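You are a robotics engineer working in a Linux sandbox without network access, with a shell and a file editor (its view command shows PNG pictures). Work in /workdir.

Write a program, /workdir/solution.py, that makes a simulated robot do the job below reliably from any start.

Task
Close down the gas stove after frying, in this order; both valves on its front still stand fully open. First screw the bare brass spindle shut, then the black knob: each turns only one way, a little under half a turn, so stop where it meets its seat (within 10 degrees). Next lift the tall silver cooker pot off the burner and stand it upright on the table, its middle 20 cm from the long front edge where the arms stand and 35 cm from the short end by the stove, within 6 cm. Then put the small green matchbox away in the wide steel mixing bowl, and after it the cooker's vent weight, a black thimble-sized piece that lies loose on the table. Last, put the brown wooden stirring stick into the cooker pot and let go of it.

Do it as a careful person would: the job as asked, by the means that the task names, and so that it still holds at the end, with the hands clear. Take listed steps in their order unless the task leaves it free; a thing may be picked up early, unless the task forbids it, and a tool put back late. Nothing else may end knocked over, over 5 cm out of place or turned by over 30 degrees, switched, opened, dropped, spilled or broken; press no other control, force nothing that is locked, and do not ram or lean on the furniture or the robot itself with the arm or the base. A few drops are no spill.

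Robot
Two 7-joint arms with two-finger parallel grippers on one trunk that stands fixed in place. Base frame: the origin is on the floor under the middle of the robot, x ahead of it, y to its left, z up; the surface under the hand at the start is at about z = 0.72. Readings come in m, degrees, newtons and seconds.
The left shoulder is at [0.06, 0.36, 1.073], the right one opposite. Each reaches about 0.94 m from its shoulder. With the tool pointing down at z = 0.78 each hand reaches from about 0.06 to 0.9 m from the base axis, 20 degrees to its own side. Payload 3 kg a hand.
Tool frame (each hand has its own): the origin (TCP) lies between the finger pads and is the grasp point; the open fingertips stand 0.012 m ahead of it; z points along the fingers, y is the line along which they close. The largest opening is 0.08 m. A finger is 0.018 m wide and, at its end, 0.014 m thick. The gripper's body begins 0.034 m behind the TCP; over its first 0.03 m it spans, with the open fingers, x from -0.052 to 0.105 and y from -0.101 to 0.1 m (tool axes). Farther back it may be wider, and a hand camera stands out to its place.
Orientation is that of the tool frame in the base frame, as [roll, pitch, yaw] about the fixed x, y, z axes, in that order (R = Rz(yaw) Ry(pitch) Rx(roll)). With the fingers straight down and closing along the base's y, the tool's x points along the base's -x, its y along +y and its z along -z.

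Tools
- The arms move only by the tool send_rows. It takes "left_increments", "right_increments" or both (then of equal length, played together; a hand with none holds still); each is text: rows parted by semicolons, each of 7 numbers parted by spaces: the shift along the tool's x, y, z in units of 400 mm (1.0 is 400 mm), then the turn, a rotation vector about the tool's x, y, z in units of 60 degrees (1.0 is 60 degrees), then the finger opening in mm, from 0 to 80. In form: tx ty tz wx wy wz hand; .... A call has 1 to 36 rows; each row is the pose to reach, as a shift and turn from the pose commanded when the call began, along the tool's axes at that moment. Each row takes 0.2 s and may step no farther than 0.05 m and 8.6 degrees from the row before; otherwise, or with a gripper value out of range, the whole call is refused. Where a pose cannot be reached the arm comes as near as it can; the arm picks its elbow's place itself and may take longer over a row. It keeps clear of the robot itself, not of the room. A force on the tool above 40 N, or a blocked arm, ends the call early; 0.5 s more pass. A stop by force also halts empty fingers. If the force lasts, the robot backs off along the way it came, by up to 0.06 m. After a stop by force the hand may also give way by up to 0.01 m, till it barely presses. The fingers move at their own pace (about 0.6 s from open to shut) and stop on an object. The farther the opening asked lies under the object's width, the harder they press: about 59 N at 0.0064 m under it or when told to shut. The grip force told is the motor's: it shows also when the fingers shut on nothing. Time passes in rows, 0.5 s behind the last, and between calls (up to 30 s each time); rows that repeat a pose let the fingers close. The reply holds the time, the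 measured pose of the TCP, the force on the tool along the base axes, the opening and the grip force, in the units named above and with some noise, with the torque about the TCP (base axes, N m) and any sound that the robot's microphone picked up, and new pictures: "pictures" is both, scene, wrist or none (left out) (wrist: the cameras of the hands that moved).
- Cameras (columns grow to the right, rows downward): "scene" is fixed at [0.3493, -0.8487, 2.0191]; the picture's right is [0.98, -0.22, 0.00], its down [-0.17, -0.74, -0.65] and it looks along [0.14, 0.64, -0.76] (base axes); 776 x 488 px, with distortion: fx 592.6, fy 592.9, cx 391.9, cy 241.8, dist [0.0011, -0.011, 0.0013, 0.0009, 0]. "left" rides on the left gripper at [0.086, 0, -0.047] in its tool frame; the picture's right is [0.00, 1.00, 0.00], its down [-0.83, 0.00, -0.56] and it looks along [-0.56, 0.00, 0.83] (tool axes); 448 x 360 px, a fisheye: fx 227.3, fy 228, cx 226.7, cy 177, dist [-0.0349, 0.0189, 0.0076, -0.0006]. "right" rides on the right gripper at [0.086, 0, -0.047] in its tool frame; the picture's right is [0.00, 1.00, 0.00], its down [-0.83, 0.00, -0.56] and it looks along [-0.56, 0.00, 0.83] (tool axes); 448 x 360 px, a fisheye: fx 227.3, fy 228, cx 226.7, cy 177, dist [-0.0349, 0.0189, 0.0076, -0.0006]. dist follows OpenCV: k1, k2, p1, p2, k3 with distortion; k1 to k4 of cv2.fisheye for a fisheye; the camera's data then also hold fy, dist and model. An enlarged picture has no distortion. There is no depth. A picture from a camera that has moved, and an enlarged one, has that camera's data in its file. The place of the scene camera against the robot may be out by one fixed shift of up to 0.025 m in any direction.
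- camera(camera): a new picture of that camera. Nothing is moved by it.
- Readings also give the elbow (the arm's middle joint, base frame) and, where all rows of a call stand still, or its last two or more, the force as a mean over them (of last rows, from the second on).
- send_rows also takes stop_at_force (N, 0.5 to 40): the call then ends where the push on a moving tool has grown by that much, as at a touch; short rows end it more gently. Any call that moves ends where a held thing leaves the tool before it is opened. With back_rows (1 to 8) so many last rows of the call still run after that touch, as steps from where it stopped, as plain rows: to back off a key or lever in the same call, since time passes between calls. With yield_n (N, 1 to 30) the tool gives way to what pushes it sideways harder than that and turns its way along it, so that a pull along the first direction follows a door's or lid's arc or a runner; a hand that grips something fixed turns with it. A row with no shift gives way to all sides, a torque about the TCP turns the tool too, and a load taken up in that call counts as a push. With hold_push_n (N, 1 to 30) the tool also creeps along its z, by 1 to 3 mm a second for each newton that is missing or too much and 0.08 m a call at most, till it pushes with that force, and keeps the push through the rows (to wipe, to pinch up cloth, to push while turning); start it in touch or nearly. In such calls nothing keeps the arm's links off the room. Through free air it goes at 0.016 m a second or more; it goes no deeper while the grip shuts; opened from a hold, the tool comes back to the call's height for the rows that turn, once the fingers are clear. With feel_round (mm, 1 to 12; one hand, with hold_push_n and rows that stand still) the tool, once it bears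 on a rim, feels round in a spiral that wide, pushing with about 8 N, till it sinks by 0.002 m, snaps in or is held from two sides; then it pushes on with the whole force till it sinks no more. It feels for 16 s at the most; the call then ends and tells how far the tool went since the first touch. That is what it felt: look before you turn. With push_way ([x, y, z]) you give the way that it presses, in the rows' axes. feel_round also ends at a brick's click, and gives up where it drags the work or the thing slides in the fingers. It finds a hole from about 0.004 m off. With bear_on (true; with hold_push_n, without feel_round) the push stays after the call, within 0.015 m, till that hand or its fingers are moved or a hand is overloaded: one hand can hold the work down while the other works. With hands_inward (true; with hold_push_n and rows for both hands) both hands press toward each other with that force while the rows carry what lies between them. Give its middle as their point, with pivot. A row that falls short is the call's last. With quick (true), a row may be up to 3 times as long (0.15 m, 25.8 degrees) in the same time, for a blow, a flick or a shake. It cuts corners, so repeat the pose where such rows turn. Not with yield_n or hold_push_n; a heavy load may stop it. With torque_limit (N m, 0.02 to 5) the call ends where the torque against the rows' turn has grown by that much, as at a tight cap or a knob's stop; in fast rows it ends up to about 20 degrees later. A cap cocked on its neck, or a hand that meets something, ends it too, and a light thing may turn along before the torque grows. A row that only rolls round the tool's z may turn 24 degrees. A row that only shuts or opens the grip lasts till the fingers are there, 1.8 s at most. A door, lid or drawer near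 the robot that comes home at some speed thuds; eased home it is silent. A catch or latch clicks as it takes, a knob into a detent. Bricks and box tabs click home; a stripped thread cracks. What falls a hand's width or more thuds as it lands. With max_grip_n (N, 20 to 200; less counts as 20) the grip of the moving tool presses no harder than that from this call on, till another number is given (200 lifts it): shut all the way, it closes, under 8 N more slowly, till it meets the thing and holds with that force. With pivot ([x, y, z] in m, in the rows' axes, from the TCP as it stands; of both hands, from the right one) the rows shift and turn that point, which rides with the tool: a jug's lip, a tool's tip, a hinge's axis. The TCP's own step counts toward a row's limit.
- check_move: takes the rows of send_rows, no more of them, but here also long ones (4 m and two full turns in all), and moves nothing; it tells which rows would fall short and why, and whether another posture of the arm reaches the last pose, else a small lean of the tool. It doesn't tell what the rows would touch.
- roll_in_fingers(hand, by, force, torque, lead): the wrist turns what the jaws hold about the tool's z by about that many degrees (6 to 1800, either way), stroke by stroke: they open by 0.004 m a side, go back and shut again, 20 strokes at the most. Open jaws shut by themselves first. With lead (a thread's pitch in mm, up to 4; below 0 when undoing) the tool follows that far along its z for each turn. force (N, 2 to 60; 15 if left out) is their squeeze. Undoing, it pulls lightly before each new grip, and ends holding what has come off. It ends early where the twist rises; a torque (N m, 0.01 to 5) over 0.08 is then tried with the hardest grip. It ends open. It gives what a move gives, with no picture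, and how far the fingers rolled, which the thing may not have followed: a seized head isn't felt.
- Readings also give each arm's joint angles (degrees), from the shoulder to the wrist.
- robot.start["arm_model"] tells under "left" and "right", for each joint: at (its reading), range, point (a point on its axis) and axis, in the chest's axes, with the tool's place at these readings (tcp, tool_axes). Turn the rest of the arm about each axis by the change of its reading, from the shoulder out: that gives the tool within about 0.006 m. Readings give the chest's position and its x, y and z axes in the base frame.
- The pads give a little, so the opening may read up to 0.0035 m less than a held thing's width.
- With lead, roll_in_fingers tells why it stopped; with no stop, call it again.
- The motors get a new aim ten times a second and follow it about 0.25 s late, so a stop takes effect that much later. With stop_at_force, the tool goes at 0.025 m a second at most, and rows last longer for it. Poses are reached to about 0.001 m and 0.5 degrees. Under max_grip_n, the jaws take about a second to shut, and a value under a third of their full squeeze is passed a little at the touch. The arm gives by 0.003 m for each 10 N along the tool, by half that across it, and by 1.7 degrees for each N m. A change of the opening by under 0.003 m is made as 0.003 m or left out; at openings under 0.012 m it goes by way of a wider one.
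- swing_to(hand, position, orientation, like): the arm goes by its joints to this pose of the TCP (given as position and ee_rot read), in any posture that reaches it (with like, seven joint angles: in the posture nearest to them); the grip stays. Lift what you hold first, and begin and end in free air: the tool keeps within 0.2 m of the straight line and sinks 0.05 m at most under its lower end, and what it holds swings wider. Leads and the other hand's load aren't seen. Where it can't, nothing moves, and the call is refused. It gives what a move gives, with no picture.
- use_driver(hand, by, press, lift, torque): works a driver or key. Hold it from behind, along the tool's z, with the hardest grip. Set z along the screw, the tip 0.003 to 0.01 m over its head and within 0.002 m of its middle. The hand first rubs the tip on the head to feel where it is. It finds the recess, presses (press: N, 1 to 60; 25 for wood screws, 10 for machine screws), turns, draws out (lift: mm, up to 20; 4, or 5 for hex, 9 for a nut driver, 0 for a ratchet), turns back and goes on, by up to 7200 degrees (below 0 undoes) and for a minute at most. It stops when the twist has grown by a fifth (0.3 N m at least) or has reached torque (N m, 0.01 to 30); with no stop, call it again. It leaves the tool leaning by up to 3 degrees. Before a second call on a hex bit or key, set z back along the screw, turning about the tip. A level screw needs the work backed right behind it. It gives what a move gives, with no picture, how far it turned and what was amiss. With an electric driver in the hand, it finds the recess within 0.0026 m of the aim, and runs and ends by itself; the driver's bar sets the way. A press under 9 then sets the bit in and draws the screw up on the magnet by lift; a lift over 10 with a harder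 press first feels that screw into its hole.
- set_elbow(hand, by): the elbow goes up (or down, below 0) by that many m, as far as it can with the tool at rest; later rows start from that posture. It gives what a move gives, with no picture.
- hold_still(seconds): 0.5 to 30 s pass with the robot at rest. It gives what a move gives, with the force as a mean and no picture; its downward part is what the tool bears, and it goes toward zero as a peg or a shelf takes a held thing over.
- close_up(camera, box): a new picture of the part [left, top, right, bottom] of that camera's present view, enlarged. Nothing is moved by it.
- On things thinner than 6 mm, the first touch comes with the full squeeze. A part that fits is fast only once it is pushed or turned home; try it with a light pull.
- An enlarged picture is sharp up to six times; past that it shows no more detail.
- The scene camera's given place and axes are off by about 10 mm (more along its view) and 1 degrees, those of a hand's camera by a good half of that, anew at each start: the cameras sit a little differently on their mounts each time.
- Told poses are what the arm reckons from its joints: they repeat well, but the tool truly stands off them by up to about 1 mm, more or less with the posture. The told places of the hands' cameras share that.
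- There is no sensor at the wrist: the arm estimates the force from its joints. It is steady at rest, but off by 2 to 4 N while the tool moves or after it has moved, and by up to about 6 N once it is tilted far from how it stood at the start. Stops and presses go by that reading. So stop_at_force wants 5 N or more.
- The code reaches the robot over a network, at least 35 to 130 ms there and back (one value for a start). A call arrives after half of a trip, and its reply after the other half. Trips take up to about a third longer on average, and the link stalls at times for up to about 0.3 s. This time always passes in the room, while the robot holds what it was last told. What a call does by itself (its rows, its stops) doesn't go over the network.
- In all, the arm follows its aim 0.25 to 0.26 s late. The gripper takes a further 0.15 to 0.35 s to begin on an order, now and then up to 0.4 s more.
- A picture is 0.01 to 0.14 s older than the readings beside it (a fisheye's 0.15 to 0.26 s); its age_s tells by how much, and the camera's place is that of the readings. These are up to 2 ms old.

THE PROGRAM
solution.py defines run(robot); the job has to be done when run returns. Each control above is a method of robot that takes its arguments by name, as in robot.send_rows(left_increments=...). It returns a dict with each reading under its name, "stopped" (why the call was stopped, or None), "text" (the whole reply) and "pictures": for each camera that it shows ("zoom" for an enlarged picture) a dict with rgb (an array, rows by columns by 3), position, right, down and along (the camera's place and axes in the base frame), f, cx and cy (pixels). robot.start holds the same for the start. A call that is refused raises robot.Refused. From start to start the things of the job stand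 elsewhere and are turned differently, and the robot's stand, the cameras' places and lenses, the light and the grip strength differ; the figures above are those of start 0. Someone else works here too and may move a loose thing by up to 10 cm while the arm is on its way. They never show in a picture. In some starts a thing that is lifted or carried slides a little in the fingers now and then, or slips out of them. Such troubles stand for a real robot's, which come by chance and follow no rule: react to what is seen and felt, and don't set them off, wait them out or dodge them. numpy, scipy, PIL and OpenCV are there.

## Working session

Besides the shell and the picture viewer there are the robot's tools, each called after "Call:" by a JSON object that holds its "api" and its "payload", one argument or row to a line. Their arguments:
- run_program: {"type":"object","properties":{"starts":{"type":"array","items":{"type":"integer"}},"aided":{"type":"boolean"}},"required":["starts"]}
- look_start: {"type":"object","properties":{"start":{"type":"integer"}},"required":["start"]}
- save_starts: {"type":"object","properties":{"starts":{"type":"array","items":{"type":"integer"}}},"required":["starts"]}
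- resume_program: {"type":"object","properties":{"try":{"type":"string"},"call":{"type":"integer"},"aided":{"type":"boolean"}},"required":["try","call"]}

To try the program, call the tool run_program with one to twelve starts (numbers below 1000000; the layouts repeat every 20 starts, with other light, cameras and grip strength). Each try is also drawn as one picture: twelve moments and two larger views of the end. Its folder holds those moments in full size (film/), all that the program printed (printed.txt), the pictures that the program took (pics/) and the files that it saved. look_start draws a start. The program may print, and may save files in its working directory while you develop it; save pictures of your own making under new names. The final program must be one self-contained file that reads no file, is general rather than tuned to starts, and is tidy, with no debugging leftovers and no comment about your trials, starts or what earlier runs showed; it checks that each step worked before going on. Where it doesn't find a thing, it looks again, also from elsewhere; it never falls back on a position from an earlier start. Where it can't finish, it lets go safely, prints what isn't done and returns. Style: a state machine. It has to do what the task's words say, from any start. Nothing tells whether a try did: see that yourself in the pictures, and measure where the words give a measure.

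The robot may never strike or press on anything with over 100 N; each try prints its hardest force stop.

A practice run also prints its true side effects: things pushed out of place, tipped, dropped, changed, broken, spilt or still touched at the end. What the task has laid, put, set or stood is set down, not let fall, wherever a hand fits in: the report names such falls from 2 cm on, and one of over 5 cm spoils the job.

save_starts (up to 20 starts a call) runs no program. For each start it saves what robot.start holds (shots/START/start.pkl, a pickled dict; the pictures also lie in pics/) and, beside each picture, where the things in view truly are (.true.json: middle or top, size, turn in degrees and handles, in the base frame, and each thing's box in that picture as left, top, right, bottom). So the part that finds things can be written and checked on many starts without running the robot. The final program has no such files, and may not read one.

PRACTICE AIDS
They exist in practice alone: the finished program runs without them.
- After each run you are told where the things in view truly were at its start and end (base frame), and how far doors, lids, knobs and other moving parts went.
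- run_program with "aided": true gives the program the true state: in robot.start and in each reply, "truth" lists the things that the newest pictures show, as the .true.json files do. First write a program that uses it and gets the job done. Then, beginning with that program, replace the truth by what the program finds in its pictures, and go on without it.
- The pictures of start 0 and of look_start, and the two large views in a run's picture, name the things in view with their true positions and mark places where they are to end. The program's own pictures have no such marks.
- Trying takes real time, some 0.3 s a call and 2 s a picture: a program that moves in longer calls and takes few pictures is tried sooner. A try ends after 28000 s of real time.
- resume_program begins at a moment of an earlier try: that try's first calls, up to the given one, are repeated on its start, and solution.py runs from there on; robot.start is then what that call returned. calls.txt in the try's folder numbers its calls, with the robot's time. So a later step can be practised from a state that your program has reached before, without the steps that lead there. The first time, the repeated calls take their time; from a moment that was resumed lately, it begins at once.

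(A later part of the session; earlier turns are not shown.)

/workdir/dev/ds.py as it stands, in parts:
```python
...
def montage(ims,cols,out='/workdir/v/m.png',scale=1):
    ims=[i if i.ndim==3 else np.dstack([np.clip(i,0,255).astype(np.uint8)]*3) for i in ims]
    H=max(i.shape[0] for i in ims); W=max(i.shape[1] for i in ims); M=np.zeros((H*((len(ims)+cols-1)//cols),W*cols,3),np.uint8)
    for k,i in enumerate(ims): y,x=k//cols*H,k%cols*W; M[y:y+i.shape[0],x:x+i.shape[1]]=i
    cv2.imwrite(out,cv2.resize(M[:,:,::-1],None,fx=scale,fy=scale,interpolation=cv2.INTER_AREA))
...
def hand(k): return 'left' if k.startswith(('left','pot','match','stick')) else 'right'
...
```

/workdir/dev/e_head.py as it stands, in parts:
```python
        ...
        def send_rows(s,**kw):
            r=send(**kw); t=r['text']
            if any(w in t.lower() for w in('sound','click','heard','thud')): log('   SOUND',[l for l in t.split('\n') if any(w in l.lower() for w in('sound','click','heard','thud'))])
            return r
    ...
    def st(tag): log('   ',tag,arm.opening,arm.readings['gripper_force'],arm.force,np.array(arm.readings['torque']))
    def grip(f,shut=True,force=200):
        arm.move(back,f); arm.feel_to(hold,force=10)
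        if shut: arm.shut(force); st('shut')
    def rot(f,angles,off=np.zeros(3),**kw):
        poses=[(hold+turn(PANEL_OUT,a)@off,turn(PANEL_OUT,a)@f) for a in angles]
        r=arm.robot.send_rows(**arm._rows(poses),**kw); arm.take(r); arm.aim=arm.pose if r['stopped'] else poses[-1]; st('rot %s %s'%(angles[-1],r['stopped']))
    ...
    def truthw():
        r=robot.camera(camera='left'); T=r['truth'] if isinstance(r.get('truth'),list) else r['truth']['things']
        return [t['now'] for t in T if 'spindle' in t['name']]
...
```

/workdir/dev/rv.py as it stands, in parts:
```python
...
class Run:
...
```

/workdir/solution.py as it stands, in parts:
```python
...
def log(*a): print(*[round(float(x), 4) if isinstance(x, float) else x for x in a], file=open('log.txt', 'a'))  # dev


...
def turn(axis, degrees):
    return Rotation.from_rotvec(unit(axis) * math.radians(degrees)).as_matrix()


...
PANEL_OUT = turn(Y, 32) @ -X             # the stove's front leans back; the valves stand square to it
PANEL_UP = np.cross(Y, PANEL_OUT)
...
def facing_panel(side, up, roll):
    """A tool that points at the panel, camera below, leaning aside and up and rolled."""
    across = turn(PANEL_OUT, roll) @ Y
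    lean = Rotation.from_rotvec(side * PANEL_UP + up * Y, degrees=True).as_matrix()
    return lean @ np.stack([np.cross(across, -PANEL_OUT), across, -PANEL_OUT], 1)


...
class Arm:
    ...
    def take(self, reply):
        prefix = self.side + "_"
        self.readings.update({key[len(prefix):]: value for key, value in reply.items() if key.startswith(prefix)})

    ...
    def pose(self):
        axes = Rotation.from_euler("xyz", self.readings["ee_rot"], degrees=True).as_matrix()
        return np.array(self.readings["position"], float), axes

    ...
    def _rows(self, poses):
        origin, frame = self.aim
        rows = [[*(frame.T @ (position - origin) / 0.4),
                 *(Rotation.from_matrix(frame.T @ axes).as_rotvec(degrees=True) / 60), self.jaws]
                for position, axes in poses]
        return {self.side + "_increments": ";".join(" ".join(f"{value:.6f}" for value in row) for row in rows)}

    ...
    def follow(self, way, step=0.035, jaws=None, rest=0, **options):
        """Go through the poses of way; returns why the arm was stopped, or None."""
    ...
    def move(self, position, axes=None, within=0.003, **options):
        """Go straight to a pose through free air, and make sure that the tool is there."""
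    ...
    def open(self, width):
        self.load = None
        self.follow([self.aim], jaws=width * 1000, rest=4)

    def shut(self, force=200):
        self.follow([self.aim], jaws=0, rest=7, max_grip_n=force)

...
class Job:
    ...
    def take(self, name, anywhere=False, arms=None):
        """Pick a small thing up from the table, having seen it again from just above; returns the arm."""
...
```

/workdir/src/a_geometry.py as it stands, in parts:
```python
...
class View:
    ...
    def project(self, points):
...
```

Call:
{"api": "run_program", "payload": {
  "starts": [0,17,18,100,101,102,103,104,105,106],
  "aided": true
}}

```text
start 0: the program crashed; ended at 0 s after 0 calls; force stops 0; side effects: none; picture: runs/031_start0/film.png
truly, at the start (base frame, m): black gas knob middle [0.661, -0.092, 0.795], turned to 160.0 degrees (shut 0.0, open 160.0); pressure cooker pot middle [0.833, 0.253, 0.913], turned -90.0 degrees; cooking table top [0.535, -0.316, 0.72], turned -90.0 degrees; matchbox middle [0.572, 0.228, 0.727], turned -42.0 degrees; steel mixing bowl middle [0.272, -0.136, 0.751], turned 73.0 degrees; cooker vent weight middle [0.279, -0.287, 0.729], turned 101.0 degrees; wooden stirring stick middle [0.303, 0.286, 0.724], turned 175.0 degrees; plus key middle [0.703, -0.107, 0.9], slid to -0.0 (shut 0.0, open 0.002); power key middle [0.694, -0.147, 0.898], slid to -0.0 (shut 0.0, open 0.002); minus key middle [0.709, -0.017, 0.9], slid to -0.0 (shut 0.0, open 0.002); blue jar lid middle [0.598, -0.189, 0.838], turned -90.0 degrees; egg middle [0.824, -0.102, 0.927], turned 169.0 degrees; egg middle [0.83, -0.048, 0.927], turned 22.0 degrees
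truly, at the end (base frame, m): black gas knob middle [0.661, -0.092, 0.795], turned to 160.0 degrees (shut 0.0, open 160.0); pressure cooker pot middle [0.833, 0.253, 0.913], turned -90.0 degrees; cooking table top [0.535, -0.316, 0.72], turned -90.0 degrees; matchbox middle [0.572, 0.228, 0.727], turned -42.0 degrees; steel mixing bowl middle [0.272, -0.136, 0.751], turned 73.0 degrees; cooker vent weight middle [0.279, -0.287, 0.729], turned 101.0 degrees; wooden stirring stick middle [0.303, 0.286, 0.724], turned 175.0 degrees; plus key middle [0.703, -0.107, 0.9], slid to -0.0 (shut 0.0, open 0.002); power key middle [0.694, -0.147, 0.898], slid to -0.0 (shut 0.0, open 0.002); minus key middle [0.709, -0.017, 0.9], slid to -0.0 (shut 0.0, open 0.002); blue jar lid middle [0.598, -0.189, 0.838], turned -90.0 degrees; egg middle [0.824, -0.102, 0.927], turned 169.0 degrees; egg middle [0.83, -0.048, 0.927], turned 22.0 degrees
truly, parts that move: black gas knob turns from 0 (shut) to 160 (open) degrees: 160 at the start, 160 to 160 on the way, 160 at the end; plus key slides from 0 (shut) to 2 (open) mm: -0 at the start, -0 to -0 on the way, -0 at the end; power key slides from 0 (shut) to 2 (open) mm: -0 at the start, -0 to -0 on the way, -0 at the end; minus key slides from 0 (shut) to 2 (open) mm: -0 at the start, -0 to -0 on the way, -0 at the end
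Traceback (most recent call last):
  File "solution.py", line 1428, in run
    sp=[t for t in T(robot.start) if 'spindle' in t['name']][0]
       ~~~~~~~~~~~~~~~~~~~~~~~~~~~~~~~~~~~~~~~~~~~~~~~~~~~~~^^^
IndexError: list index out of range

start 17: the program ran to its end; ended at 59 s after 37 calls; force stops 0; side effects: none; picture: runs/031_start17/film.png
truly, at the start (base frame, m): brass gas spindle middle [0.711, 0.322, 0.795], turned to 160.0 degrees (shut 0.0, open 160.0); black gas knob middle [0.711, -0.042, 0.795], turned to 160.0 degrees (shut 0.0, open 160.0); pressure cooker pot middle [0.883, 0.303, 0.913], turned -90.0 degrees; cooking table top [0.585, -0.266, 0.72], turned -90.0 degrees; matchbox middle [0.622, 0.278, 0.727], turned -42.0 degrees; steel mixing bowl middle [0.43, -0.11, 0.751], turned -90.0 degrees; cooker vent weight middle [0.441, -0.215, 0.729], turned 46.0 degrees; wooden stirring stick middle [0.369, 0.226, 0.724], turned 148.0 degrees; power key middle [0.744, -0.097, 0.898], slid to -0.0 (shut 0.0, open 0.002); plus key middle [0.753, -0.057, 0.9], slid to -0.0 (shut 0.0, open 0.002); minus key middle [0.759, 0.033, 0.9], slid to -0.0 (shut 0.0, open 0.002); egg middle [0.874, -0.052, 0.927], turned 169.0 degrees; blue jar lid middle [0.648, -0.139, 0.838], turned -90.0 degrees; egg middle [0.88, 0.002, 0.927], turned 22.0 degrees; egg middle [0.925, -0.056, 0.927], turned -178.0 degrees; induction cooktop middle [0.883, -0.023, 0.872], turned -94.0 degrees
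truly, at the end (base frame, m): brass gas spindle middle [0.714, 0.324, 0.795], turned to 89.2 degrees (shut 0.0, open 160.0); black gas knob middle [0.712, -0.04, 0.795], turned to 160.0 degrees (shut 0.0, open 160.0); pressure cooker pot middle [0.886, 0.304, 0.913], turned -90.0 degrees; cooking table top [0.585, -0.266, 0.72], turned -90.0 degrees; matchbox middle [0.622, 0.278, 0.727], turned -42.0 degrees; steel mixing bowl middle [0.43, -0.11, 0.751], turned -90.0 degrees; cooker vent weight middle [0.441, -0.215, 0.729], turned 46.0 degrees; wooden stirring stick middle [0.369, 0.226, 0.724], turned 148.0 degrees; bunched plastic bag middle [0.648, 0.37, 0.734]; eggshell piece middle [0.673, 0.298, 0.722], turned -130.0 degrees; onion peel middle [0.659, 0.359, 0.722], turned -70.0 degrees; dry peel flake middle [0.696, 0.28, 0.721], turned -100.0 degrees; onion peel middle [0.633, 0.362, 0.722], turned 0.0 degrees; eggshell piece middle [0.678, 0.262, 0.722], turned -70.0 degrees; matchbox tray middle [0.622, 0.278, 0.726], slid to 0.0 (shut 0.0, open 0.036); eggshell piece middle [0.648, 0.383, 0.722], turned -140.0 degrees
truly, parts that move: brass gas spindle turns from 0 (shut) to 160 (open) degrees: 160 at the start, 89.2 to 160 on the way, 89.2 at the end; black gas knob turns from 0 (shut) to 160 (open) degrees: 160 at the start, 160 to 160 on the way, 160 at the end; power key slides from 0 (shut) to 2 (open) mm: -0 at the start, -0 to -0 on the way, -0 at the end; plus key slides from 0 (shut) to 2 (open) mm: -0 at the start, -0 to -0 on the way, -0 at the end; minus key slides from 0 (shut) to 2 (open) mm: -0 at the start, -0 to -0 on the way, -0 at the end; matchbox tray slides from 0 (shut) to 36 (open) mm: 0 at the start, 0 to 0 on the way, 0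 at the end

start 18: the program ran to its end; ended at 60 s after 36 calls; force stops 0; side effects: none; picture: runs/031_start18/film.png
truly, at the start (base frame, m): brass gas spindle middle [0.661, 0.272, 0.795], turned to 160.0 degrees (shut 0.0, open 160.0); black gas knob middle [0.661, -0.092, 0.795], turned to 160.0 degrees (shut 0.0, open 160.0); pressure cooker pot middle [0.833, 0.253, 0.913], turned -90.0 degrees; cooking table top [0.535, -0.316, 0.72], turned -90.0 degrees; matchbox middle [0.572, 0.228, 0.727], turned -42.0 degrees; steel mixing bowl middle [0.28, -0.371, 0.751], turned 90.0 degrees; cooker vent weight middle [0.469, -0.473, 0.729], turned 102.0 degrees; wooden stirring stick middle [0.452, 0.157, 0.724], turned -94.0 degrees; power key middle [0.694, -0.147, 0.898], slid to -0.0 (shut 0.0, open 0.002); plus key middle [0.703, -0.107, 0.9], slid to -0.0 (shut 0.0, open 0.002); blue jar lid middle [0.598, -0.189, 0.838], turned -90.0 degrees; minus key middle [0.709, -0.017, 0.9], slid to -0.0 (shut 0.0, open 0.002); egg middle [0.823, -0.102, 0.927], turned 169.0 degrees; egg middle [0.83, -0.048, 0.927], turned 22.0 degrees; turmeric jar middle [0.598, -0.189, 0.781], turned -90.0 degrees
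truly, at the end (base frame, m): brass gas spindle middle [0.663, 0.273, 0.795], turned to 89.6 degrees (shut 0.0, open 160.0); black gas knob middle [0.661, -0.091, 0.795], turned to 160.0 degrees (shut 0.0, open 160.0); pressure cooker pot middle [0.835, 0.253, 0.913], turned -90.0 degrees; cooking table top [0.535, -0.316, 0.72], turned -90.0 degrees; matchbox middle [0.572, 0.228, 0.727], turned -42.0 degrees; steel mixing bowl middle [0.28, -0.371, 0.751], turned 90.0 degrees; cooker vent weight middle [0.469, -0.473, 0.729], turned 102.0 degrees; wooden stirring stick middle [0.452, 0.157, 0.724], turned -94.0 degrees; spent match middle [0.707, 0.222, 0.826], turned 47.0 degrees; bunched plastic bag middle [0.598, 0.32, 0.734]; eggshell piece middle [0.623, 0.248, 0.722], turned -130.0 degrees; onion peel middle [0.609, 0.309, 0.722], turned -70.0 degrees; dry peel flake middle [0.646, 0.23, 0.721], turned -100.0 degrees; spent match middle [0.734, 0.262, 0.826], turned 16.0 degrees; onion peel middle [0.583, 0.312, 0.722], turned 0.0 degrees; eggshell piece middle [0.628, 0.212, 0.722], turned -70.0 degrees
truly, parts that move: brass gas spindle turns from 0 (shut) to 160 (open) degrees: 160 at the start, 89.6 to 160 on the way, 89.6 at the end; black gas knob turns from 0 (shut) to 160 (open) degrees: 160 at the start, 160 to 160 on the way, 160 at the end; power key slides from 0 (shut) to 2 (open) mm: -0 at the start, -0 to -0 on the way, -0 at the end; plus key slides from 0 (shut) to 2 (open) mm: -0 at the start, -0 to -0 on the way, -0 at the end; minus key slides from 0 (shut) to 2 (open) mm: -0 at the start, -0 to -0 on the way, -0 at the end

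start 100: the program ran to its end; ended at 56 s after 36 calls; force stops 0; side effects: none; picture: runs/031_start100/film.png
truly, at the start (base frame, m): brass gas spindle middle [0.661, 0.272, 0.795], turned to 160.0 degrees (shut 0.0, open 160.0); black gas knob middle [0.661, -0.092, 0.795], turned to 160.0 degrees (shut 0.0, open 160.0); pressure cooker pot middle [0.833, 0.253, 0.913], turned -90.0 degrees; cooking table top [0.535, -0.316, 0.72], turned -90.0 degrees; matchbox middle [0.572, 0.228, 0.727], turned -42.0 degrees; steel mixing bowl middle [0.272, -0.136, 0.751], turned 73.0 degrees; cooker vent weight middle [0.279, -0.287, 0.729], turned 100.0 degrees; wooden stirring stick middle [0.303, 0.286, 0.724], turned 175.0 degrees; power key middle [0.694, -0.147, 0.898], slid to -0.0 (shut 0.0, open 0.002); plus key middle [0.703, -0.107, 0.9], slid to -0.0 (shut 0.0, open 0.002); minus key middle [0.709, -0.017, 0.9], slid to -0.0 (shut 0.0, open 0.002); egg middle [0.823, -0.102, 0.927], turned 169.0 degrees; spent match middle [0.706, 0.221, 0.826], turned 47.0 degrees; spent match middle [0.733, 0.262, 0.826], turned 16.0 degrees; blue jar lid middle [0.598, -0.189, 0.838], turned -90.0 degrees; spent match middle [0.719, 0.198, 0.826], turned 42.0 degrees
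truly, at the end (base frame, m): brass gas spindle middle [0.662, 0.272, 0.795], turned to 17.8 degrees (shut 0.0, open 160.0); black gas knob middle [0.661, -0.092, 0.795], turned to 160.0 degrees (shut 0.0, open 160.0); pressure cooker pot middle [0.834, 0.253, 0.913], turned -90.0 degrees; cooking table top [0.535, -0.316, 0.72], turned -90.0 degrees; matchbox middle [0.572, 0.228, 0.727], turned -42.0 degrees; steel mixing bowl middle [0.272, -0.136, 0.751], turned 73.0 degrees; cooker vent weight middle [0.279, -0.287, 0.729], turned 100.0 degrees; wooden stirring stick middle [0.303, 0.286, 0.724], turned 175.0 degrees; spent match middle [0.706, 0.222, 0.826], turned 47.0 degrees; bunched plastic bag middle [0.598, 0.32, 0.734]; eggshell piece middle [0.623, 0.248, 0.722], turned -130.0 degrees; onion peel middle [0.609, 0.309, 0.722], turned -70.0 degrees; dry peel flake middle [0.646, 0.23, 0.721], turned -100.0 degrees; spent match middle [0.733, 0.262, 0.826], turned 16.0 degrees; onion peel middle [0.583, 0.312, 0.722], turned 0.0 degrees; eggshell piece middle [0.628, 0.212, 0.722], turned -70.0 degrees
truly, parts that move: brass gas spindle turns from 0 (shut) to 160 (open) degrees: 160 at the start, 17.8 to 160 on the way, 17.8 at the end; black gas knob turns from 0 (shut) to 160 (open) degrees: 160 at the start, 160 to 160 on the way, 160 at the end; power key slides from 0 (shut) to 2 (open) mm: -0 at the start, -0 to -0 on the way, -0 at the end; plus key slides from 0 (shut) to 2 (open) mm: -0 at the start, -0 to -0 on the way, -0 at the end; minus key slides from 0 (shut) to 2 (open) mm: -0 at the start, -0 to -0 on the way, -0 at the end

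start 101: the program ran to its end; ended at 62 s after 36 calls; force stops 0; side effects: none; picture: runs/031_start101/film.png
truly, at the start (base frame, m): brass gas spindle middle [0.661, 0.272, 0.795], turned to 160.0 degrees (shut 0.0, open 160.0); black gas knob middle [0.661, -0.092, 0.795], turned to 160.0 degrees (shut 0.0, open 160.0); pressure cooker pot middle [0.833, 0.253, 0.913], turned -90.0 degrees; cooking table top [0.535, -0.316, 0.72], turned -90.0 degrees; matchbox middle [0.572, 0.228, 0.727], turned -42.0 degrees; steel mixing bowl middle [0.332, -0.146, 0.751], turned 29.0 degrees; cooker vent weight middle [0.407, -0.288, 0.729], turned 47.0 degrees; wooden stirring stick middle [0.248, 0.229, 0.724], turned -34.0 degrees; blue jar lid middle [0.598, -0.189, 0.838], turned -90.0 degrees; power key middle [0.694, -0.147, 0.898], slid to -0.0 (shut 0.0, open 0.002)
truly, at the end (base frame, m): brass gas spindle middle [0.662, 0.273, 0.795], turned to 88.0 degrees (shut 0.0, open 160.0); black gas knob middle [0.661, -0.091, 0.795], turned to 160.0 degrees (shut 0.0, open 160.0); pressure cooker pot middle [0.834, 0.253, 0.913], turned -90.0 degrees; cooking table top [0.535, -0.316, 0.72], turned -90.0 degrees; matchbox middle [0.572, 0.228, 0.727], turned -42.0 degrees; steel mixing bowl middle [0.332, -0.146, 0.751], turned 29.0 degrees; cooker vent weight middle [0.407, -0.288, 0.729], turned 47.0 degrees; wooden stirring stick middle [0.248, 0.229, 0.724], turned -34.0 degrees; spent match middle [0.707, 0.222, 0.826], turned 47.0 degrees; bunched plastic bag middle [0.598, 0.32, 0.734]; eggshell piece middle [0.623, 0.248, 0.722], turned -130.0 degrees; onion peel middle [0.609, 0.31, 0.722], turned -70.0 degrees; dry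 peel flake middle [0.646, 0.23, 0.721], turned -100.0 degrees; eggshell piece middle [0.628, 0.212, 0.722], turned -70.0 degrees; onion peel middle [0.583, 0.312, 0.722], turned 0.0 degrees; matchbox tray middle [0.572, 0.228, 0.726], slid to 0.0 (shut 0.0, open 0.036)
truly, parts that move: brass gas spindle turns from 0 (shut) to 160 (open) degrees: 160 at the start, 88 to 160 on the way, 88 at the end; black gas knob turns from 0 (shut) to 160 (open) degrees: 160 at the start, 160 to 160 on the way, 160 at the end; power key slides from 0 (shut) to 2 (open) mm: -0 at the start, -0 to -0 on the way, -0 at the end; matchbox tray slides from 0 (shut) to 36 (open) mm: 0 at the start, 0 to 0 on the way, 0 at the end; minus key slides from 0 (shut) to 2 (open) mm: -0 at the start, -0 to -0 on the way, -0 at the end

start 102: the program crashed; ended at 0 s after 0 calls; force stops 0; side effects: none; picture: runs/031_start102/film.png
truly, at the start (base frame, m): black gas knob middle [0.661, -0.042, 0.795], turned to 160.0 degrees (shut 0.0, open 160.0); pressure cooker pot middle [0.833, 0.303, 0.913], turned -90.0 degrees; cooking table top [0.535, -0.266, 0.72], turned -90.0 degrees; matchbox middle [0.572, 0.278, 0.727], turned -42.0 degrees; steel mixing bowl middle [0.266, -0.156, 0.751], turned -77.0 degrees; cooker vent weight middle [0.352, -0.298, 0.729], turned 17.0 degrees; wooden stirring stick middle [0.353, 0.25, 0.724], turned -8.0 degrees; power key middle [0.694, -0.097, 0.898], slid to -0.0 (shut 0.0, open 0.002); plus key middle [0.703, -0.057, 0.9], slid to -0.0 (shut 0.0, open 0.002); blue jar lid middle [0.598, -0.139, 0.838], turned -90.0 degrees; egg middle [0.824, -0.052, 0.927], turned 169.0 degrees; egg middle [0.83, 0.002, 0.927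], turned 22.0 degrees
truly, at the end (base frame, m): black gas knob middle [0.661, -0.042, 0.795], turned to 160.0 degrees (shut 0.0, open 160.0); pressure cooker pot middle [0.833, 0.303, 0.913], turned -90.0 degrees; cooking table top [0.535, -0.266, 0.72], turned -90.0 degrees; matchbox middle [0.572, 0.278, 0.727], turned -42.0 degrees; steel mixing bowl middle [0.266, -0.156, 0.751], turned -77.0 degrees; cooker vent weight middle [0.352, -0.298, 0.729], turned 17.0 degrees; wooden stirring stick middle [0.353, 0.25, 0.724], turned -8.0 degrees; power key middle [0.694, -0.097, 0.898], slid to -0.0 (shut 0.0, open 0.002); plus key middle [0.703, -0.057, 0.9], slid to -0.0 (shut 0.0, open 0.002); blue jar lid middle [0.598, -0.139, 0.838], turned -90.0 degrees; egg middle [0.824, -0.052, 0.927], turned 169.0 degrees; egg middle [0.83, 0.002, 0.927], turned 22.0 degrees
truly, parts that move: black gas knob turns from 0 (shut) to 160 (open) degrees: 160 at the start, 160 to 160 on the way, 160 at the end; power key slides from 0 (shut) to 2 (open) mm: -0 at the start, -0 to -0 on the way, -0 at the end; plus key slides from 0 (shut) to 2 (open) mm: -0 at the start, -0 to -0 on the way, -0 at the end
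Traceback (most recent call last):
  File "solution.py", line 1428, in run
    sp=[t for t in T(robot.start) if 'spindle' in t['name']][0]
       ~~~~~~~~~~~~~~~~~~~~~~~~~~~~~~~~~~~~~~~~~~~~~~~~~~~~~^^^
IndexError: list index out of range

start 103: the program crashed; ended at 0 s after 0 calls; force stops 0; side effects: none; picture: runs/031_start103/film.png
truly, at the start (base frame, m): black gas knob middle [0.661, -0.092, 0.795], turned to 160.0 degrees (shut 0.0, open 160.0); pressure cooker pot middle [0.833, 0.253, 0.913], turned -90.0 degrees; cooking table top [0.535, -0.316, 0.72], turned -90.0 degrees; matchbox middle [0.572, 0.228, 0.727], turned -42.0 degrees; steel mixing bowl middle [0.342, -0.322, 0.751], turned -109.0 degrees; cooker vent weight middle [0.477, -0.345, 0.729], turned -28.0 degrees; wooden stirring stick middle [0.388, 0.252, 0.724], turned 8.0 degrees; power key middle [0.694, -0.147, 0.898], slid to -0.0 (shut 0.0, open 0.002); plus key middle [0.703, -0.107, 0.9], slid to -0.0 (shut 0.0, open 0.002); egg middle [0.823, -0.102, 0.927], turned 169.0 degrees; blue jar lid middle [0.598, -0.189, 0.838], turned -90.0 degrees; egg middle [0.83, -0.048, 0.927], turned 22.0 degrees; egg middle [0.875, -0.106, 0.927], turned -178.0 degrees
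truly, at the end (base frame, m): black gas knob middle [0.661, -0.092, 0.795], turned to 160.0 degrees (shut 0.0, open 160.0); pressure cooker pot middle [0.833, 0.253, 0.913], turned -90.0 degrees; cooking table top [0.535, -0.316, 0.72], turned -90.0 degrees; matchbox middle [0.572, 0.228, 0.727], turned -42.0 degrees; steel mixing bowl middle [0.342, -0.322, 0.751], turned -109.0 degrees; cooker vent weight middle [0.477, -0.345, 0.729], turned -28.0 degrees; wooden stirring stick middle [0.388, 0.252, 0.724], turned 8.0 degrees; power key middle [0.694, -0.147, 0.898], slid to -0.0 (shut 0.0, open 0.002); plus key middle [0.703, -0.107, 0.9], slid to -0.0 (shut 0.0, open 0.002); egg middle [0.823, -0.102, 0.927], turned 169.0 degrees; blue jar lid middle [0.598, -0.189, 0.838], turned -90.0 degrees; egg middle [0.83, -0.048, 0.927], turned 22.0 degrees; egg middle [0.875, -0.106, 0.927], turned -178.0 degrees
truly, parts that move: black gas knob turns from 0 (shut) to 160 (open) degrees: 160 at the start, 160 to 160 on the way, 160 at the end; power key slides from 0 (shut) to 2 (open) mm: -0 at the start, -0 to -0 on the way, -0 at the end; plus key slides from 0 (shut) to 2 (open) mm: -0 at the start, -0 to -0 on the way, -0 at the end
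Traceback (most recent call last):
  File "solution.py", line 1428, in run
    sp=[t for t in T(robot.start) if 'spindle' in t['name']][0]
       ~~~~~~~~~~~~~~~~~~~~~~~~~~~~~~~~~~~~~~~~~~~~~~~~~~~~~^^^
IndexError: list index out of range

start 104: the program crashed; ended at 0 s after 0 calls; force stops 0; side effects: none; picture: runs/031_start104/film.png
truly, at the start (base frame, m): black gas knob middle [0.711, -0.092, 0.795], turned to 160.0 degrees (shut 0.0, open 160.0); pressure cooker pot middle [0.883, 0.253, 0.913], turned -90.0 degrees; cooking table top [0.585, -0.316, 0.72], turned -90.0 degrees; matchbox middle [0.622, 0.228, 0.727], turned -42.0 degrees; steel mixing bowl middle [0.374, -0.16, 0.751], turned 131.0 degrees; cooker vent weight middle [0.479, -0.481, 0.729], turned -130.0 degrees; wooden stirring stick middle [0.377, 0.35, 0.724], turned 49.0 degrees; power key middle [0.744, -0.147, 0.898], slid to -0.0 (shut 0.0, open 0.002); plus key middle [0.753, -0.107, 0.9], slid to -0.0 (shut 0.0, open 0.002); blue jar lid middle [0.648, -0.189, 0.838], turned -90.0 degrees
truly, at the end (base frame, m): black gas knob middle [0.711, -0.092, 0.795], turned to 160.0 degrees (shut 0.0, open 160.0); pressure cooker pot middle [0.883, 0.253, 0.913], turned -90.0 degrees; cooking table top [0.585, -0.316, 0.72], turned -90.0 degrees; matchbox middle [0.622, 0.228, 0.727], turned -42.0 degrees; steel mixing bowl middle [0.374, -0.16, 0.751], turned 131.0 degrees; cooker vent weight middle [0.479, -0.481, 0.729], turned -130.0 degrees; wooden stirring stick middle [0.377, 0.35, 0.724], turned 49.0 degrees; power key middle [0.744, -0.147, 0.898], slid to -0.0 (shut 0.0, open 0.002); plus key middle [0.753, -0.107, 0.9], slid to -0.0 (shut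 0.0, open 0.002); blue jar lid middle [0.648, -0.189, 0.838], turned -90.0 degrees
truly, parts that move: black gas knob turns from 0 (shut) to 160 (open) degrees: 160 at the start, 160 to 160 on the way, 160 at the end; power key slides from 0 (shut) to 2 (open) mm: -0 at the start, -0 to -0 on the way, -0 at the end; plus key slides from 0 (shut) to 2 (open) mm: -0 at the start, -0 to -0 on the way, -0 at the end
Traceback (most recent call last):
  File "solution.py", line 1428, in run
    sp=[t for t in T(robot.start) if 'spindle' in t['name']][0]
       ~~~~~~~~~~~~~~~~~~~~~~~~~~~~~~~~~~~~~~~~~~~~~~~~~~~~~^^^
IndexError: list index out of range

start 105: the program ran to its end; ended at 59 s after 34 calls; force stops 0; side effects: none; picture: runs/031_start105/film.png
truly, at the start (base frame, m): brass gas spindle middle [0.661, 0.322, 0.795], turned to 160.0 degrees (shut 0.0, open 160.0); black gas knob middle [0.661, -0.042, 0.795], turned to 160.0 degrees (shut 0.0, open 160.0); pressure cooker pot middle [0.833, 0.303, 0.913], turned -90.0 degrees; cooking table top [0.535, -0.266, 0.72], turned -90.0 degrees; matchbox middle [0.572, 0.278, 0.727], turned -42.0 degrees; steel mixing bowl middle [0.384, -0.086, 0.751], turned -21.0 degrees; cooker vent weight middle [0.207, -0.218, 0.729], turned 91.0 degrees; wooden stirring stick middle [0.283, 0.35, 0.724], turned 7.0 degrees; power key middle [0.694, -0.097, 0.898], slid to -0.0 (shut 0.0, open 0.002); plus key middle [0.703, -0.057, 0.9], slid to -0.0 (shut 0.0, open 0.002)
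truly, at the end (base frame, m): brass gas spindle middle [0.661, 0.321, 0.795], turned to 89.2 degrees (shut 0.0, open 160.0); black gas knob middle [0.661, -0.043, 0.795], turned to 160.0 degrees (shut 0.0, open 160.0); pressure cooker pot middle [0.833, 0.303, 0.913], turned -90.0 degrees; cooking table top [0.535, -0.266, 0.72], turned -90.0 degrees; matchbox middle [0.572, 0.278, 0.727], turned -42.0 degrees; steel mixing bowl middle [0.384, -0.086, 0.751], turned -21.0 degrees; cooker vent weight middle [0.207, -0.218, 0.729], turned 91.0 degrees; wooden stirring stick middle [0.283, 0.35, 0.724], turned 7.0 degrees; spent match middle [0.706, 0.271, 0.826], turned 47.0 degrees; bunched plastic bag middle [0.598, 0.37, 0.734]; eggshell piece middle [0.623, 0.298, 0.722], turned -130.0 degrees; onion peel middle [0.609, 0.359, 0.722], turned -70.0 degrees; dry peel flake middle [0.646, 0.28, 0.721], turned -100.0 degrees; onion peel middle [0.583, 0.362, 0.722], turned 0.0 degrees; eggshell piece middle [0.628, 0.262, 0.722], turned -70.0 degrees; eggshell piece middle [0.598, 0.383, 0.722], turned -140.0 degrees
truly, parts that move: brass gas spindle turns from 0 (shut) to 160 (open) degrees: 160 at the start, 89.1 to 160 on the way, 89.2 at the end; black gas knob turns from 0 (shut) to 160 (open) degrees: 160 at the start, 160 to 160 on the way, 160 at the end; power key slides from 0 (shut) to 2 (open) mm: -0 at the start, -0 to -0 on the way, -0 at the end; plus key slides from 0 (shut) to 2 (open) mm: -0 at the start, -0 to -0 on the way, -0 at the end; matchbox tray slides from 0 (shut) to 36 (open) mm: 0 at the start, 0 to 0 on the way, 0 at the end; minus key slides from 0 (shut) to 2 (open) mm: -0 at the start, -0 to -0 on the way, -0 at the end

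start 106: the program ran to its end; ended at 58 s after 36 calls; force stops 0; side effects: none; picture: runs/031_start106/film.png
truly, at the start (base frame, m): brass gas spindle middle [0.661, 0.272, 0.795], turned to 160.0 degrees (shut 0.0, open 160.0); black gas knob middle [0.661, -0.092, 0.795], turned to 160.0 degrees (shut 0.0, open 160.0); pressure cooker pot middle [0.833, 0.253, 0.913], turned -90.0 degrees; cooking table top [0.535, -0.316, 0.72], turned -90.0 degrees; matchbox middle [0.572, 0.228, 0.727], turned -42.0 degrees; steel mixing bowl middle [0.26, -0.195, 0.751], turned 1.0 degrees; cooker vent weight middle [0.398, -0.281, 0.729], turned 27.0 degrees; wooden stirring stick middle [0.479, 0.405, 0.724], turned 175.0 degrees; power key middle [0.694, -0.147, 0.898], slid to -0.0 (shut 0.0, open 0.002); plus key middle [0.703, -0.107, 0.9], slid to -0.0 (shut 0.0, open 0.002); minus key middle [0.709, -0.017, 0.9], slid to -0.0 (shut 0.0, open 0.002); blue jar lid middle [0.598, -0.189, 0.838], turned -90.0 degrees
truly, at the end (base frame, m): brass gas spindle middle [0.662, 0.273, 0.795], turned to 55.1 degrees (shut 0.0, open 160.0); black gas knob middle [0.661, -0.091, 0.795], turned to 160.0 degrees (shut 0.0, open 160.0); pressure cooker pot middle [0.834, 0.253, 0.913], turned -90.0 degrees; cooking table top [0.535, -0.316, 0.72], turned -90.0 degrees; matchbox middle [0.572, 0.228, 0.727], turned -42.0 degrees; steel mixing bowl middle [0.26, -0.195, 0.751], turned 1.0 degrees; cooker vent weight middle [0.398, -0.281, 0.729], turned 27.0 degrees; wooden stirring stick middle [0.479, 0.405, 0.724], turned 175.0 degrees; spent match middle [0.707, 0.222, 0.826], turned 47.0 degrees; bunched plastic bag middle [0.598,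 0.32, 0.734]; eggshell piece middle [0.623, 0.248, 0.722], turned -130.0 degrees; onion peel middle [0.609, 0.309, 0.722], turned -70.0 degrees; dry peel flake middle [0.646, 0.23, 0.721], turned -100.0 degrees; onion peel middle [0.583, 0.312, 0.722], turned 0.0 degrees; eggshell piece middle [0.628, 0.212, 0.722], turned -70.0 degrees; eggshell piece middle [0.598, 0.333, 0.722], turned -140.0 degrees
truly, parts that move: brass gas spindle turns from 0 (shut) to 160 (open) degrees: 160 at the start, 55.1 to 160 on the way, 55.1 at the end; black gas knob turns from 0 (shut) to 160 (open) degrees: 160 at the start, 160 to 160 on the way, 160 at the end; power key slides from 0 (shut) to 2 (open) mm: -0 at the start, -0 to -0 on the way, -0 at the end; plus key slides from 0 (shut) to 2 (open) mm: -0 at the start, -0 to -0 on the way, -0 at the end; minus key slides from 0 (shut) to 2 (open) mm: -0 at the start, -0 to -0 on the way, -0 at the end; matchbox tray slides from 0 (shut) to 36 (open) mm: 0 at the start, 0 to 0 on the way, 0 at the end
```

```bash
cd /workdir && for d in runs/031_*; do echo $d $(cat $d/log.txt | tail -1 | cut -c1-160); done
```

```text
runs/031_start0
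runs/031_start100 F 45.9 g 28.2 mu 0.48 [125.4, 89.1, 56.0, 17.8]
runs/031_start101 F 53.6 g 40.9 mu 0.33 [127.0, 90.4, 88.6, 88.0]
runs/031_start102
runs/031_start103
runs/031_start104
runs/031_start105 F 50.2 g 23.8 mu 0.39 [127.2, 91.2, 89.2, 89.2]
runs/031_start106 F 54.4 g 43.0 mu 0.31 [126.5, 90.1, 86.6, 55.1]
runs/031_start17 F 44.8 g 39.2 mu 0.34 [126.3, 90.1, 89.2, 89.2]
runs/031_start18 F 51.3 g 43.5 mu 0.31 [130.1, 104.6, 89.6, 89.6]cat: runs/031_start0/log.txt: No such file or directory
cat: runs/031_start102/log.txt: No such file or directory
cat: runs/031_start103/log.txt: No such file or directory
cat: runs/031_start104/log.txt: No such file or directory
```

```bash
cd /workdir
cat > /tmp/body.py <<'EOF'
    def pull(f,h,d,tag):
        arm.move(back,f); arm.move(h,step=0.008); arm.shut(20); f0=arm.force; g=arm.readings['gripper_force']; p0=arm.pose[0]; best=0; seq=[]
        for k in range(1,14):
            arm.follow([(h+d*0.0015*k,f)],rest=1); now=-(arm.force-f0)@d; best=max(best,now); seq.append(round(now))
            if np.linalg.norm(arm.pose[0]-p0)>0.0015 or best>23: break
        s=arm.pose[0]-p0
        log(tag,'g',g,'open',arm.opening,'mu',round(best/2/g,2),seq,'slip up/out',round(s@PANEL_UP*1000,1),round(s@PANEL_OUT*1000,1))
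        arm.follow([arm.pose]); arm.open(0.024)
    f=facing_panel(0,40,0)
    for a in(0,32,60,90,122):
        pull(f,hold,PANEL_UP*math.cos(math.radians(a))+PANEL_OUT*math.sin(math.radians(a)),'dir %d'%a)
    pull(f,tip+PANEL_OUT*0.005,PANEL_UP,'shallow')
    pull(f,hold+PANEL_UP*0.007,-PANEL_UP,'high')
    pull(f,hold-PANEL_UP*0.007,PANEL_UP,'low')
    arm.move(back,f)
EOF
cat src/*.py dev/e_head.py /tmp/body.py > solution.py
```

```text
(no output)
```

Call:
{"api": "resume_program", "payload": {
  "try": "022_start18",
  "call": 76
}}

```text
start 18: the program ran to its end; ended at 230 s after 104 calls; force stops 0; side effects: none; picture: runs/032_start18/film.png
truly, at the start (base frame, m): brass gas spindle middle [0.661, 0.272, 0.795], turned to 160.0 degrees (shut 0.0, open 160.0); black gas knob middle [0.661, -0.092, 0.795], turned to 160.0 degrees (shut 0.0, open 160.0); pressure cooker pot middle [0.833, 0.253, 0.913], turned -90.0 degrees; cooking table top [0.535, -0.316, 0.72], turned -90.0 degrees; matchbox middle [0.572, 0.228, 0.727], turned -42.0 degrees; steel mixing bowl middle [0.28, -0.371, 0.751], turned 90.0 degrees; cooker vent weight middle [0.469, -0.473, 0.729], turned 102.0 degrees; wooden stirring stick middle [0.452, 0.157, 0.724], turned -94.0 degrees; power key middle [0.694, -0.147, 0.898], slid to -0.0 (shut 0.0, open 0.002); plus key middle [0.703, -0.107, 0.9], slid to -0.0 (shut 0.0, open 0.002); blue jar lid middle [0.598, -0.189, 0.838], turned -90.0 degrees; minus key middle [0.709, -0.017, 0.9], slid to -0.0 (shut 0.0, open 0.002); egg middle [0.823, -0.102, 0.927], turned 169.0 degrees; egg middle [0.83, -0.048, 0.927], turned 22.0 degrees; turmeric jar middle [0.598, -0.189, 0.781], turned -90.0 degrees
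truly, at the end (base frame, m): black gas knob middle [0.661, -0.092, 0.795], turned to 160.0 degrees (shut 0.0, open 160.0); pressure cooker pot middle [0.833, 0.253, 0.913], turned -90.0 degrees; cooking table top [0.535, -0.316, 0.72], turned -90.0 degrees; matchbox middle [0.572, 0.228, 0.727], turned -42.0 degrees; steel mixing bowl middle [0.28, -0.371, 0.751], turned 90.0 degrees; cooker vent weight middle [0.469, -0.473, 0.729], turned 102.0 degrees; wooden stirring stick middle [0.452, 0.157, 0.724], turned -94.0 degrees; spent match middle [0.706, 0.221, 0.826], turned 47.0 degrees; bunched plastic bag middle [0.598, 0.32, 0.734]; eggshell piece middle [0.623, 0.248, 0.722], turned -130.0 degrees; onion peel middle [0.609, 0.309, 0.722], turned -70.0 degrees; dry peel flake middle [0.646, 0.23, 0.721], turned -100.0 degrees; spent match middle [0.733, 0.262, 0.826], turned 16.0 degrees; onion peel middle [0.583, 0.312, 0.722], turned 0.0 degrees; eggshell piece middle [0.628, 0.212, 0.722], turned -70.0 degrees; eggshell piece middle [0.598, 0.333, 0.722], turned -140.0 degrees
truly, parts that move: brass gas spindle turns from 0 (shut) to 160 (open) degrees: 160 at the start, 90.1 to 160 on the way, 90.1 at the end; black gas knob turns from 0 (shut) to 160 (open) degrees: 160 at the start, 160 to 160 on the way, 160 at the end; power key slides from 0 (shut) to 2 (open) mm: -0 at the start, -0 to -0 on the way, -0 at the end; plus key slides from 0 (shut) to 2 (open) mm: -0 at the start, -0 to -0 on the way, -0 at the end; minus key slides from 0 (shut) to 2 (open) mm: -0 at the start, -0 to -0 on the way, -0 at the end; matchbox tray slides from 0 (shut) to 36 (open) mm: 0 at the start, 0 to 0 on the way, 0 at the end
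```

```bash
cd /workdir && cat runs/032_start18/log.txt | cut -c1-200; cat runs/032_start18/printed.txt | tail -5
```

```text
dir 0 g 22.7 open 0.0071 mu 0.38 [2, 4, 7, 9, 11, 15, 16, 17, 17] slip up/out 2.7 -0.1
dir 32 g 22.2 open 0.0071 mu 0.34 [4, 6, 10, 12, 14, 15, 14] slip up/out 2.5 2.5
dir 60 g 35.9 open 0.0069 mu 0.29 [3, 9, 11, 16, 20, 21] slip up/out 0.5 1.8
dir 90 g 35.5 open 0.0069 mu 0.27 [3, 7, 11, 17, 19] slip up/out -0.1 1.6
dir 122 g 36.6 open 0.0069 mu 0.27 [3, 10, 14, 16, 20] slip up/out -0.5 1.5
shallow g 35.1 open 0.0069 mu 0.29 [2, 3, 5, 9, 11, 12, 15, 18, 19, 20, 19] slip up/out 3.1 -0.2
high g 38.3 open 0.0069 mu 0.3 [2, 4, 8, 9, 11, 14, 17, 18, 20, 22, 23] slip up/out -1.8 0.4
low g 37.3 open 0.0069 mu 0.31 [4, 6, 8, 11, 14, 16, 18, 22, 23] slip up/out 0.2 -0.2
```

```bash
cd /workdir && cat > /tmp/body.py <<'EOF'
    e=np.cross(PANEL_OUT,first[:,1])
    def tq(): return round(float(np.dot(arm.readings['torque'],e)),2)
    def go(poses,**kw):
        for i in range(0,len(poses),36):
            r=arm.robot.send_rows(**arm._rows(poses[i:i+36]),**kw); arm.take(r); arm.aim=arm.pose if r['stopped'] else poses[i:i+36][-1]
            if r['stopped']: log('   stopped',r['stopped']); break
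    def done(tag):
        log(tag,truthw(),arm.opening,arm.force,(arm.pose[0]-hold)*1000)
        arm.follow([arm.pose]); arm.open(0.03); arm.move(back,first,step=0.015)
        a=truthw()[0]; log('   released',a)
        if a<84:
            f=turn(PANEL_OUT,-30)@facing_panel(0,40,0); grip(f); rot(f,np.linspace(0,min(100-a,55),12)[1:]); arm.open(0.03); arm.move(back,first,step=0.015); log('   reset',truthw())
    grip(first); out=[]
    for p in(0,2,4,6,8,10,8,6,4,2,0):
        arm.follow([(hold,turn(e,p)@first)],rest=1); out.append((p,tq(),arm.opening))
    log(out); rot(first,np.linspace(0,-30,7)[1:]); done('plain')
    grip(first); go([(hold,turn(PANEL_OUT,-30*k)@turn(e,1+12*k)@first) for k in np.linspace(0,1,9)]); done('progressive pry')
    for th,push in((20,0.006),(30,0.010),(-30,0.010)):
        f=turn(e,th)@first; d=-(turn(e,th)@PANEL_OUT)*push
        arm.open(0.03); arm.move(back,f); arm.move(hold,step=0.006); arm.shut(); arm.follow([(hold+d,f)],step=0.003,rest=1); st('pushed')
        go([(hold+turn(PANEL_OUT,a)@d,turn(PANEL_OUT,a)@f) for a in np.linspace(0,-30,9)[1:]]); done('pry %d'%th)
EOF
cat src/*.py dev/e_head.py /tmp/body.py > solution.py
```

```text
(no output)
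```

Call:
{"api": "resume_program", "payload": {
  "try": "022_start18",
  "call": 76,
  "aided": true
}}

```text
start 18: the program crashed; ended at 137 s after 32 calls; force stops 1, the hardest at 40 N; side effects: stove is still touched; picture: runs/033_start18/film.png
truly, at the start (base frame, m): brass gas spindle middle [0.661, 0.272, 0.795], turned to 160.0 degrees (shut 0.0, open 160.0); black gas knob middle [0.661, -0.092, 0.795], turned to 160.0 degrees (shut 0.0, open 160.0); pressure cooker pot middle [0.833, 0.253, 0.913], turned -90.0 degrees; cooking table top [0.535, -0.316, 0.72], turned -90.0 degrees; matchbox middle [0.572, 0.228, 0.727], turned -42.0 degrees; steel mixing bowl middle [0.28, -0.371, 0.751], turned 90.0 degrees; cooker vent weight middle [0.469, -0.473, 0.729], turned 102.0 degrees; wooden stirring stick middle [0.452, 0.157, 0.724], turned -94.0 degrees; power key middle [0.694, -0.147, 0.898], slid to -0.0 (shut 0.0, open 0.002); plus key middle [0.703, -0.107, 0.9], slid to -0.0 (shut 0.0, open 0.002); blue jar lid middle [0.598, -0.189, 0.838], turned -90.0 degrees; minus key middle [0.709, -0.017, 0.9], slid to -0.0 (shut 0.0, open 0.002); egg middle [0.823, -0.102, 0.927], turned 169.0 degrees; egg middle [0.83, -0.048, 0.927], turned 22.0 degrees; turmeric jar middle [0.598, -0.189, 0.781], turned -90.0 degrees
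truly, at the end (base frame, m): brass gas spindle middle [0.661, 0.272, 0.795], turned to 89.6 degrees (shut 0.0, open 160.0); pressure cooker pot middle [0.833, 0.253, 0.913], turned -90.0 degrees; cooking table top [0.535, -0.316, 0.72], turned -90.0 degrees; matchbox middle [0.572, 0.228, 0.727], turned -42.0 degrees; steel mixing bowl middle [0.28, -0.371, 0.751], turned 90.0 degrees; cooker vent weight middle [0.469, -0.473, 0.729], turned 102.0 degrees; wooden stirring stick middle [0.452, 0.157, 0.724], turned -94.0 degrees; spent match middle [0.733, 0.262, 0.826], turned 16.0 degrees; eggshell piece middle [0.623, 0.248, 0.722], turned -130.0 degrees; dry peel flake middle [0.646, 0.23, 0.721], turned -100.0 degrees; bunched plastic bag middle [0.598, 0.32, 0.734]; onion peel middle [0.609, 0.309, 0.722], turned -70.0 degrees; eggshell piece middle [0.628, 0.212, 0.722], turned -70.0 degrees; spent match middle [0.719, 0.198, 0.826], turned 42.0 degrees; onion peel middle [0.583, 0.312, 0.722], turned 0.0 degrees; eggshell piece middle [0.598, 0.333, 0.722], turned -140.0 degrees
truly, parts that move: brass gas spindle turns from 0 (shut) to 160 (open) degrees: 160 at the start, 89.5 to 160 on the way, 89.6 at the end; black gas knob turns from 0 (shut) to 160 (open) degrees: 160 at the start, 160 to 160 on the way, 160 at the end; power key slides from 0 (shut) to 2 (open) mm: -0 at the start, -0 to -0 on the way, -0 at the end; plus key slides from 0 (shut) to 2 (open) mm: -0 at the start, -0 to -0 on the way, -0 at the end; minus key slides from 0 (shut) to 2 (open) mm: -0 at the start, -0 to -0 on the way, -0 at the end; matchbox tray slides from 0 (shut) to 36 (open) mm: 0 at the start, 0 to 0 on the way, 0 at the end
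Traceback (most recent call last):
  File "solution.py", line 1478, in run
    arm.open(0.03); arm.move(back,f); arm.move(hold,step=0.006); arm.shut(); arm.follow([(hold+d,f)],step=0.003,rest=1); st('pushed')
                                      ~~~~~~~~^^^^^^^^^^^^^^^^^
  File "solution.py", line 690, in move
    raise Setback(f"the {self.side} arm was stopped ({stopped})")
<run_path>.Setback: the left arm was stopped (stopped in row 5 (left hand): the force on the tool passed its limit at 40 N (the readings are from after the stop); the commanded pose is now the measured one)
```

```bash
cd /workdir && cat runs/033_start18/log.txt | cut -c1-300; cat runs/033_start18/printed.txt | tail -5
```

```text
    shut 0.0069 50.7 [ 0.3 -2.4  0.7] [0.19 0.16 0.08]
[(0, -0.16, 0.0069), (2, -0.69, 0.0071), (4, -0.76, 0.0073), (6, -0.73, 0.008), (8, -0.84, 0.0084), (10, -1.0, 0.009), (8, -0.95, 0.0084), (6, -0.85, 0.008), (4, -0.96, 0.0076), (2, -0.59, 0.0071), (0, -0.12, 0.0069)]
    rot -30.0 None 0.0069 51.1 [ 2.3 -3.7  2. ] [-0.3   0.27  0.13]
plain [89.5] 0.0069 [ 2.3 -3.7  2. ] [ 0.4559 -0.8     0.9898]
   released 89.5
    shut 0.0069 51.3 [ 0.  -2.8  2.4] [0.15 0.05 0.1 ]
progressive pry [89.5] 0.0095 [-3.2 -0.2  1.7] [-0.5441  1.2    -0.7102]
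   released 89.6
stop left stopped in row 5 (left hand): the force on the tool passed its limit at 40 N (the readings are from after the stop); the commanded pose is now the measured one [0.6516 0.2727 0.8001] [-4.4 -1.7  2.7] 0.0302
    arm.open(0.03); arm.move(back,f); arm.move(hold,step=0.006); arm.shut(); arm.follow([(hold+d,f)],step=0.003,rest=1); st('pushed')
                                      ~~~~~~~~^^^^^^^^^^^^^^^^^
  File "solution.py", line 690, in move
    raise Setback(f"the {self.side} arm was stopped ({stopped})")
<run_path>.Setback: the left arm was stopped (stopped in row 5 (left hand): the force on the tool passed its limit at 40 N (the readings are from after the stop); the commanded pose is now the measured one)
```

```bash
cd /workdir && python3 - <<'EOF'
exec(open('dev/rv.py').read())
R=Run('022_start0')
ns=[n for n in R.f if 'zoom' in R.f[n] and R.hand[n]=='left']
print(ns[:20])
tip=np.array([0.6521,0.2721,0.8005])
sel=[]
for n in ns:
    v=R[n]; p=v.project(tip[None])[0]
    if 100<p[0]<350 and 100<p[1]<350 and np.linalg.norm(v.position-tip)<0.25: sel.append(n)
print(sel)
montage([R[n].rgb for n in sel[:8]],4,scale=0.9)
EOF
grep -h "^shut" runs/022_*/log.txt | cut -c1-60 | head -30
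```

```text
[11, 12, 26, 27, 29, 30, 31, 32, 35, 36, 37, 38, 39, 40, 44, 45, 46, 47, 48, 49]
[148, 152, 156, 165, 173, 182, 190, 198, 206]
shut 0.018 0.019 [ 0.2 -0.9 -1. ]
shut 0.0496 0.05 [ 1.6 -1.2  1.3]
shut 0.0178 0.019 [ 1.3 -0.9  0.8]
shut 0.0 0.0165 [-0.7 -2.3 -1.2]
shut 0.0168 0.0165 [ 0.2 -1.4 -0.8]
shut 0.0205 0.02 [-0.2 -1.   1.2]
shut 0.0357 0.036 [0.8 0.  2.2]
shut 0.0177 0.019 [-1.1 -0.7  2.2]
shut 0.0163 0.0165 [-0.3 -1.1  0.6]
shut 0.0206 0.02 [-0.4  1.4  2.1]
shut 0.0357 0.036 [ 0.9 -1.2 -1.1]
shut 0.0178 0.019 [-0.4 -0.4 -2.3]
shut 0.0164 0.0165 [-0.2  1.8  1.3]
shut 0.0168 0.0165 [-0.2  0.4  0.9]
shut 0.0185 0.0182 [-2.4  0.7  0.6]
shut 0.0356 0.036 [-0.1  1.3  0. ]
shut 0.0356 0.036 [-1.5 -2.5  0. ]
shut 0.0184 0.019 [-0.4 -1.2 -0.4]
shut 0.0 0.0165 [ 0.5 -1.9 -0.2]
shut 0.0219 0.0165 [-1.  -3.   0.3]
```

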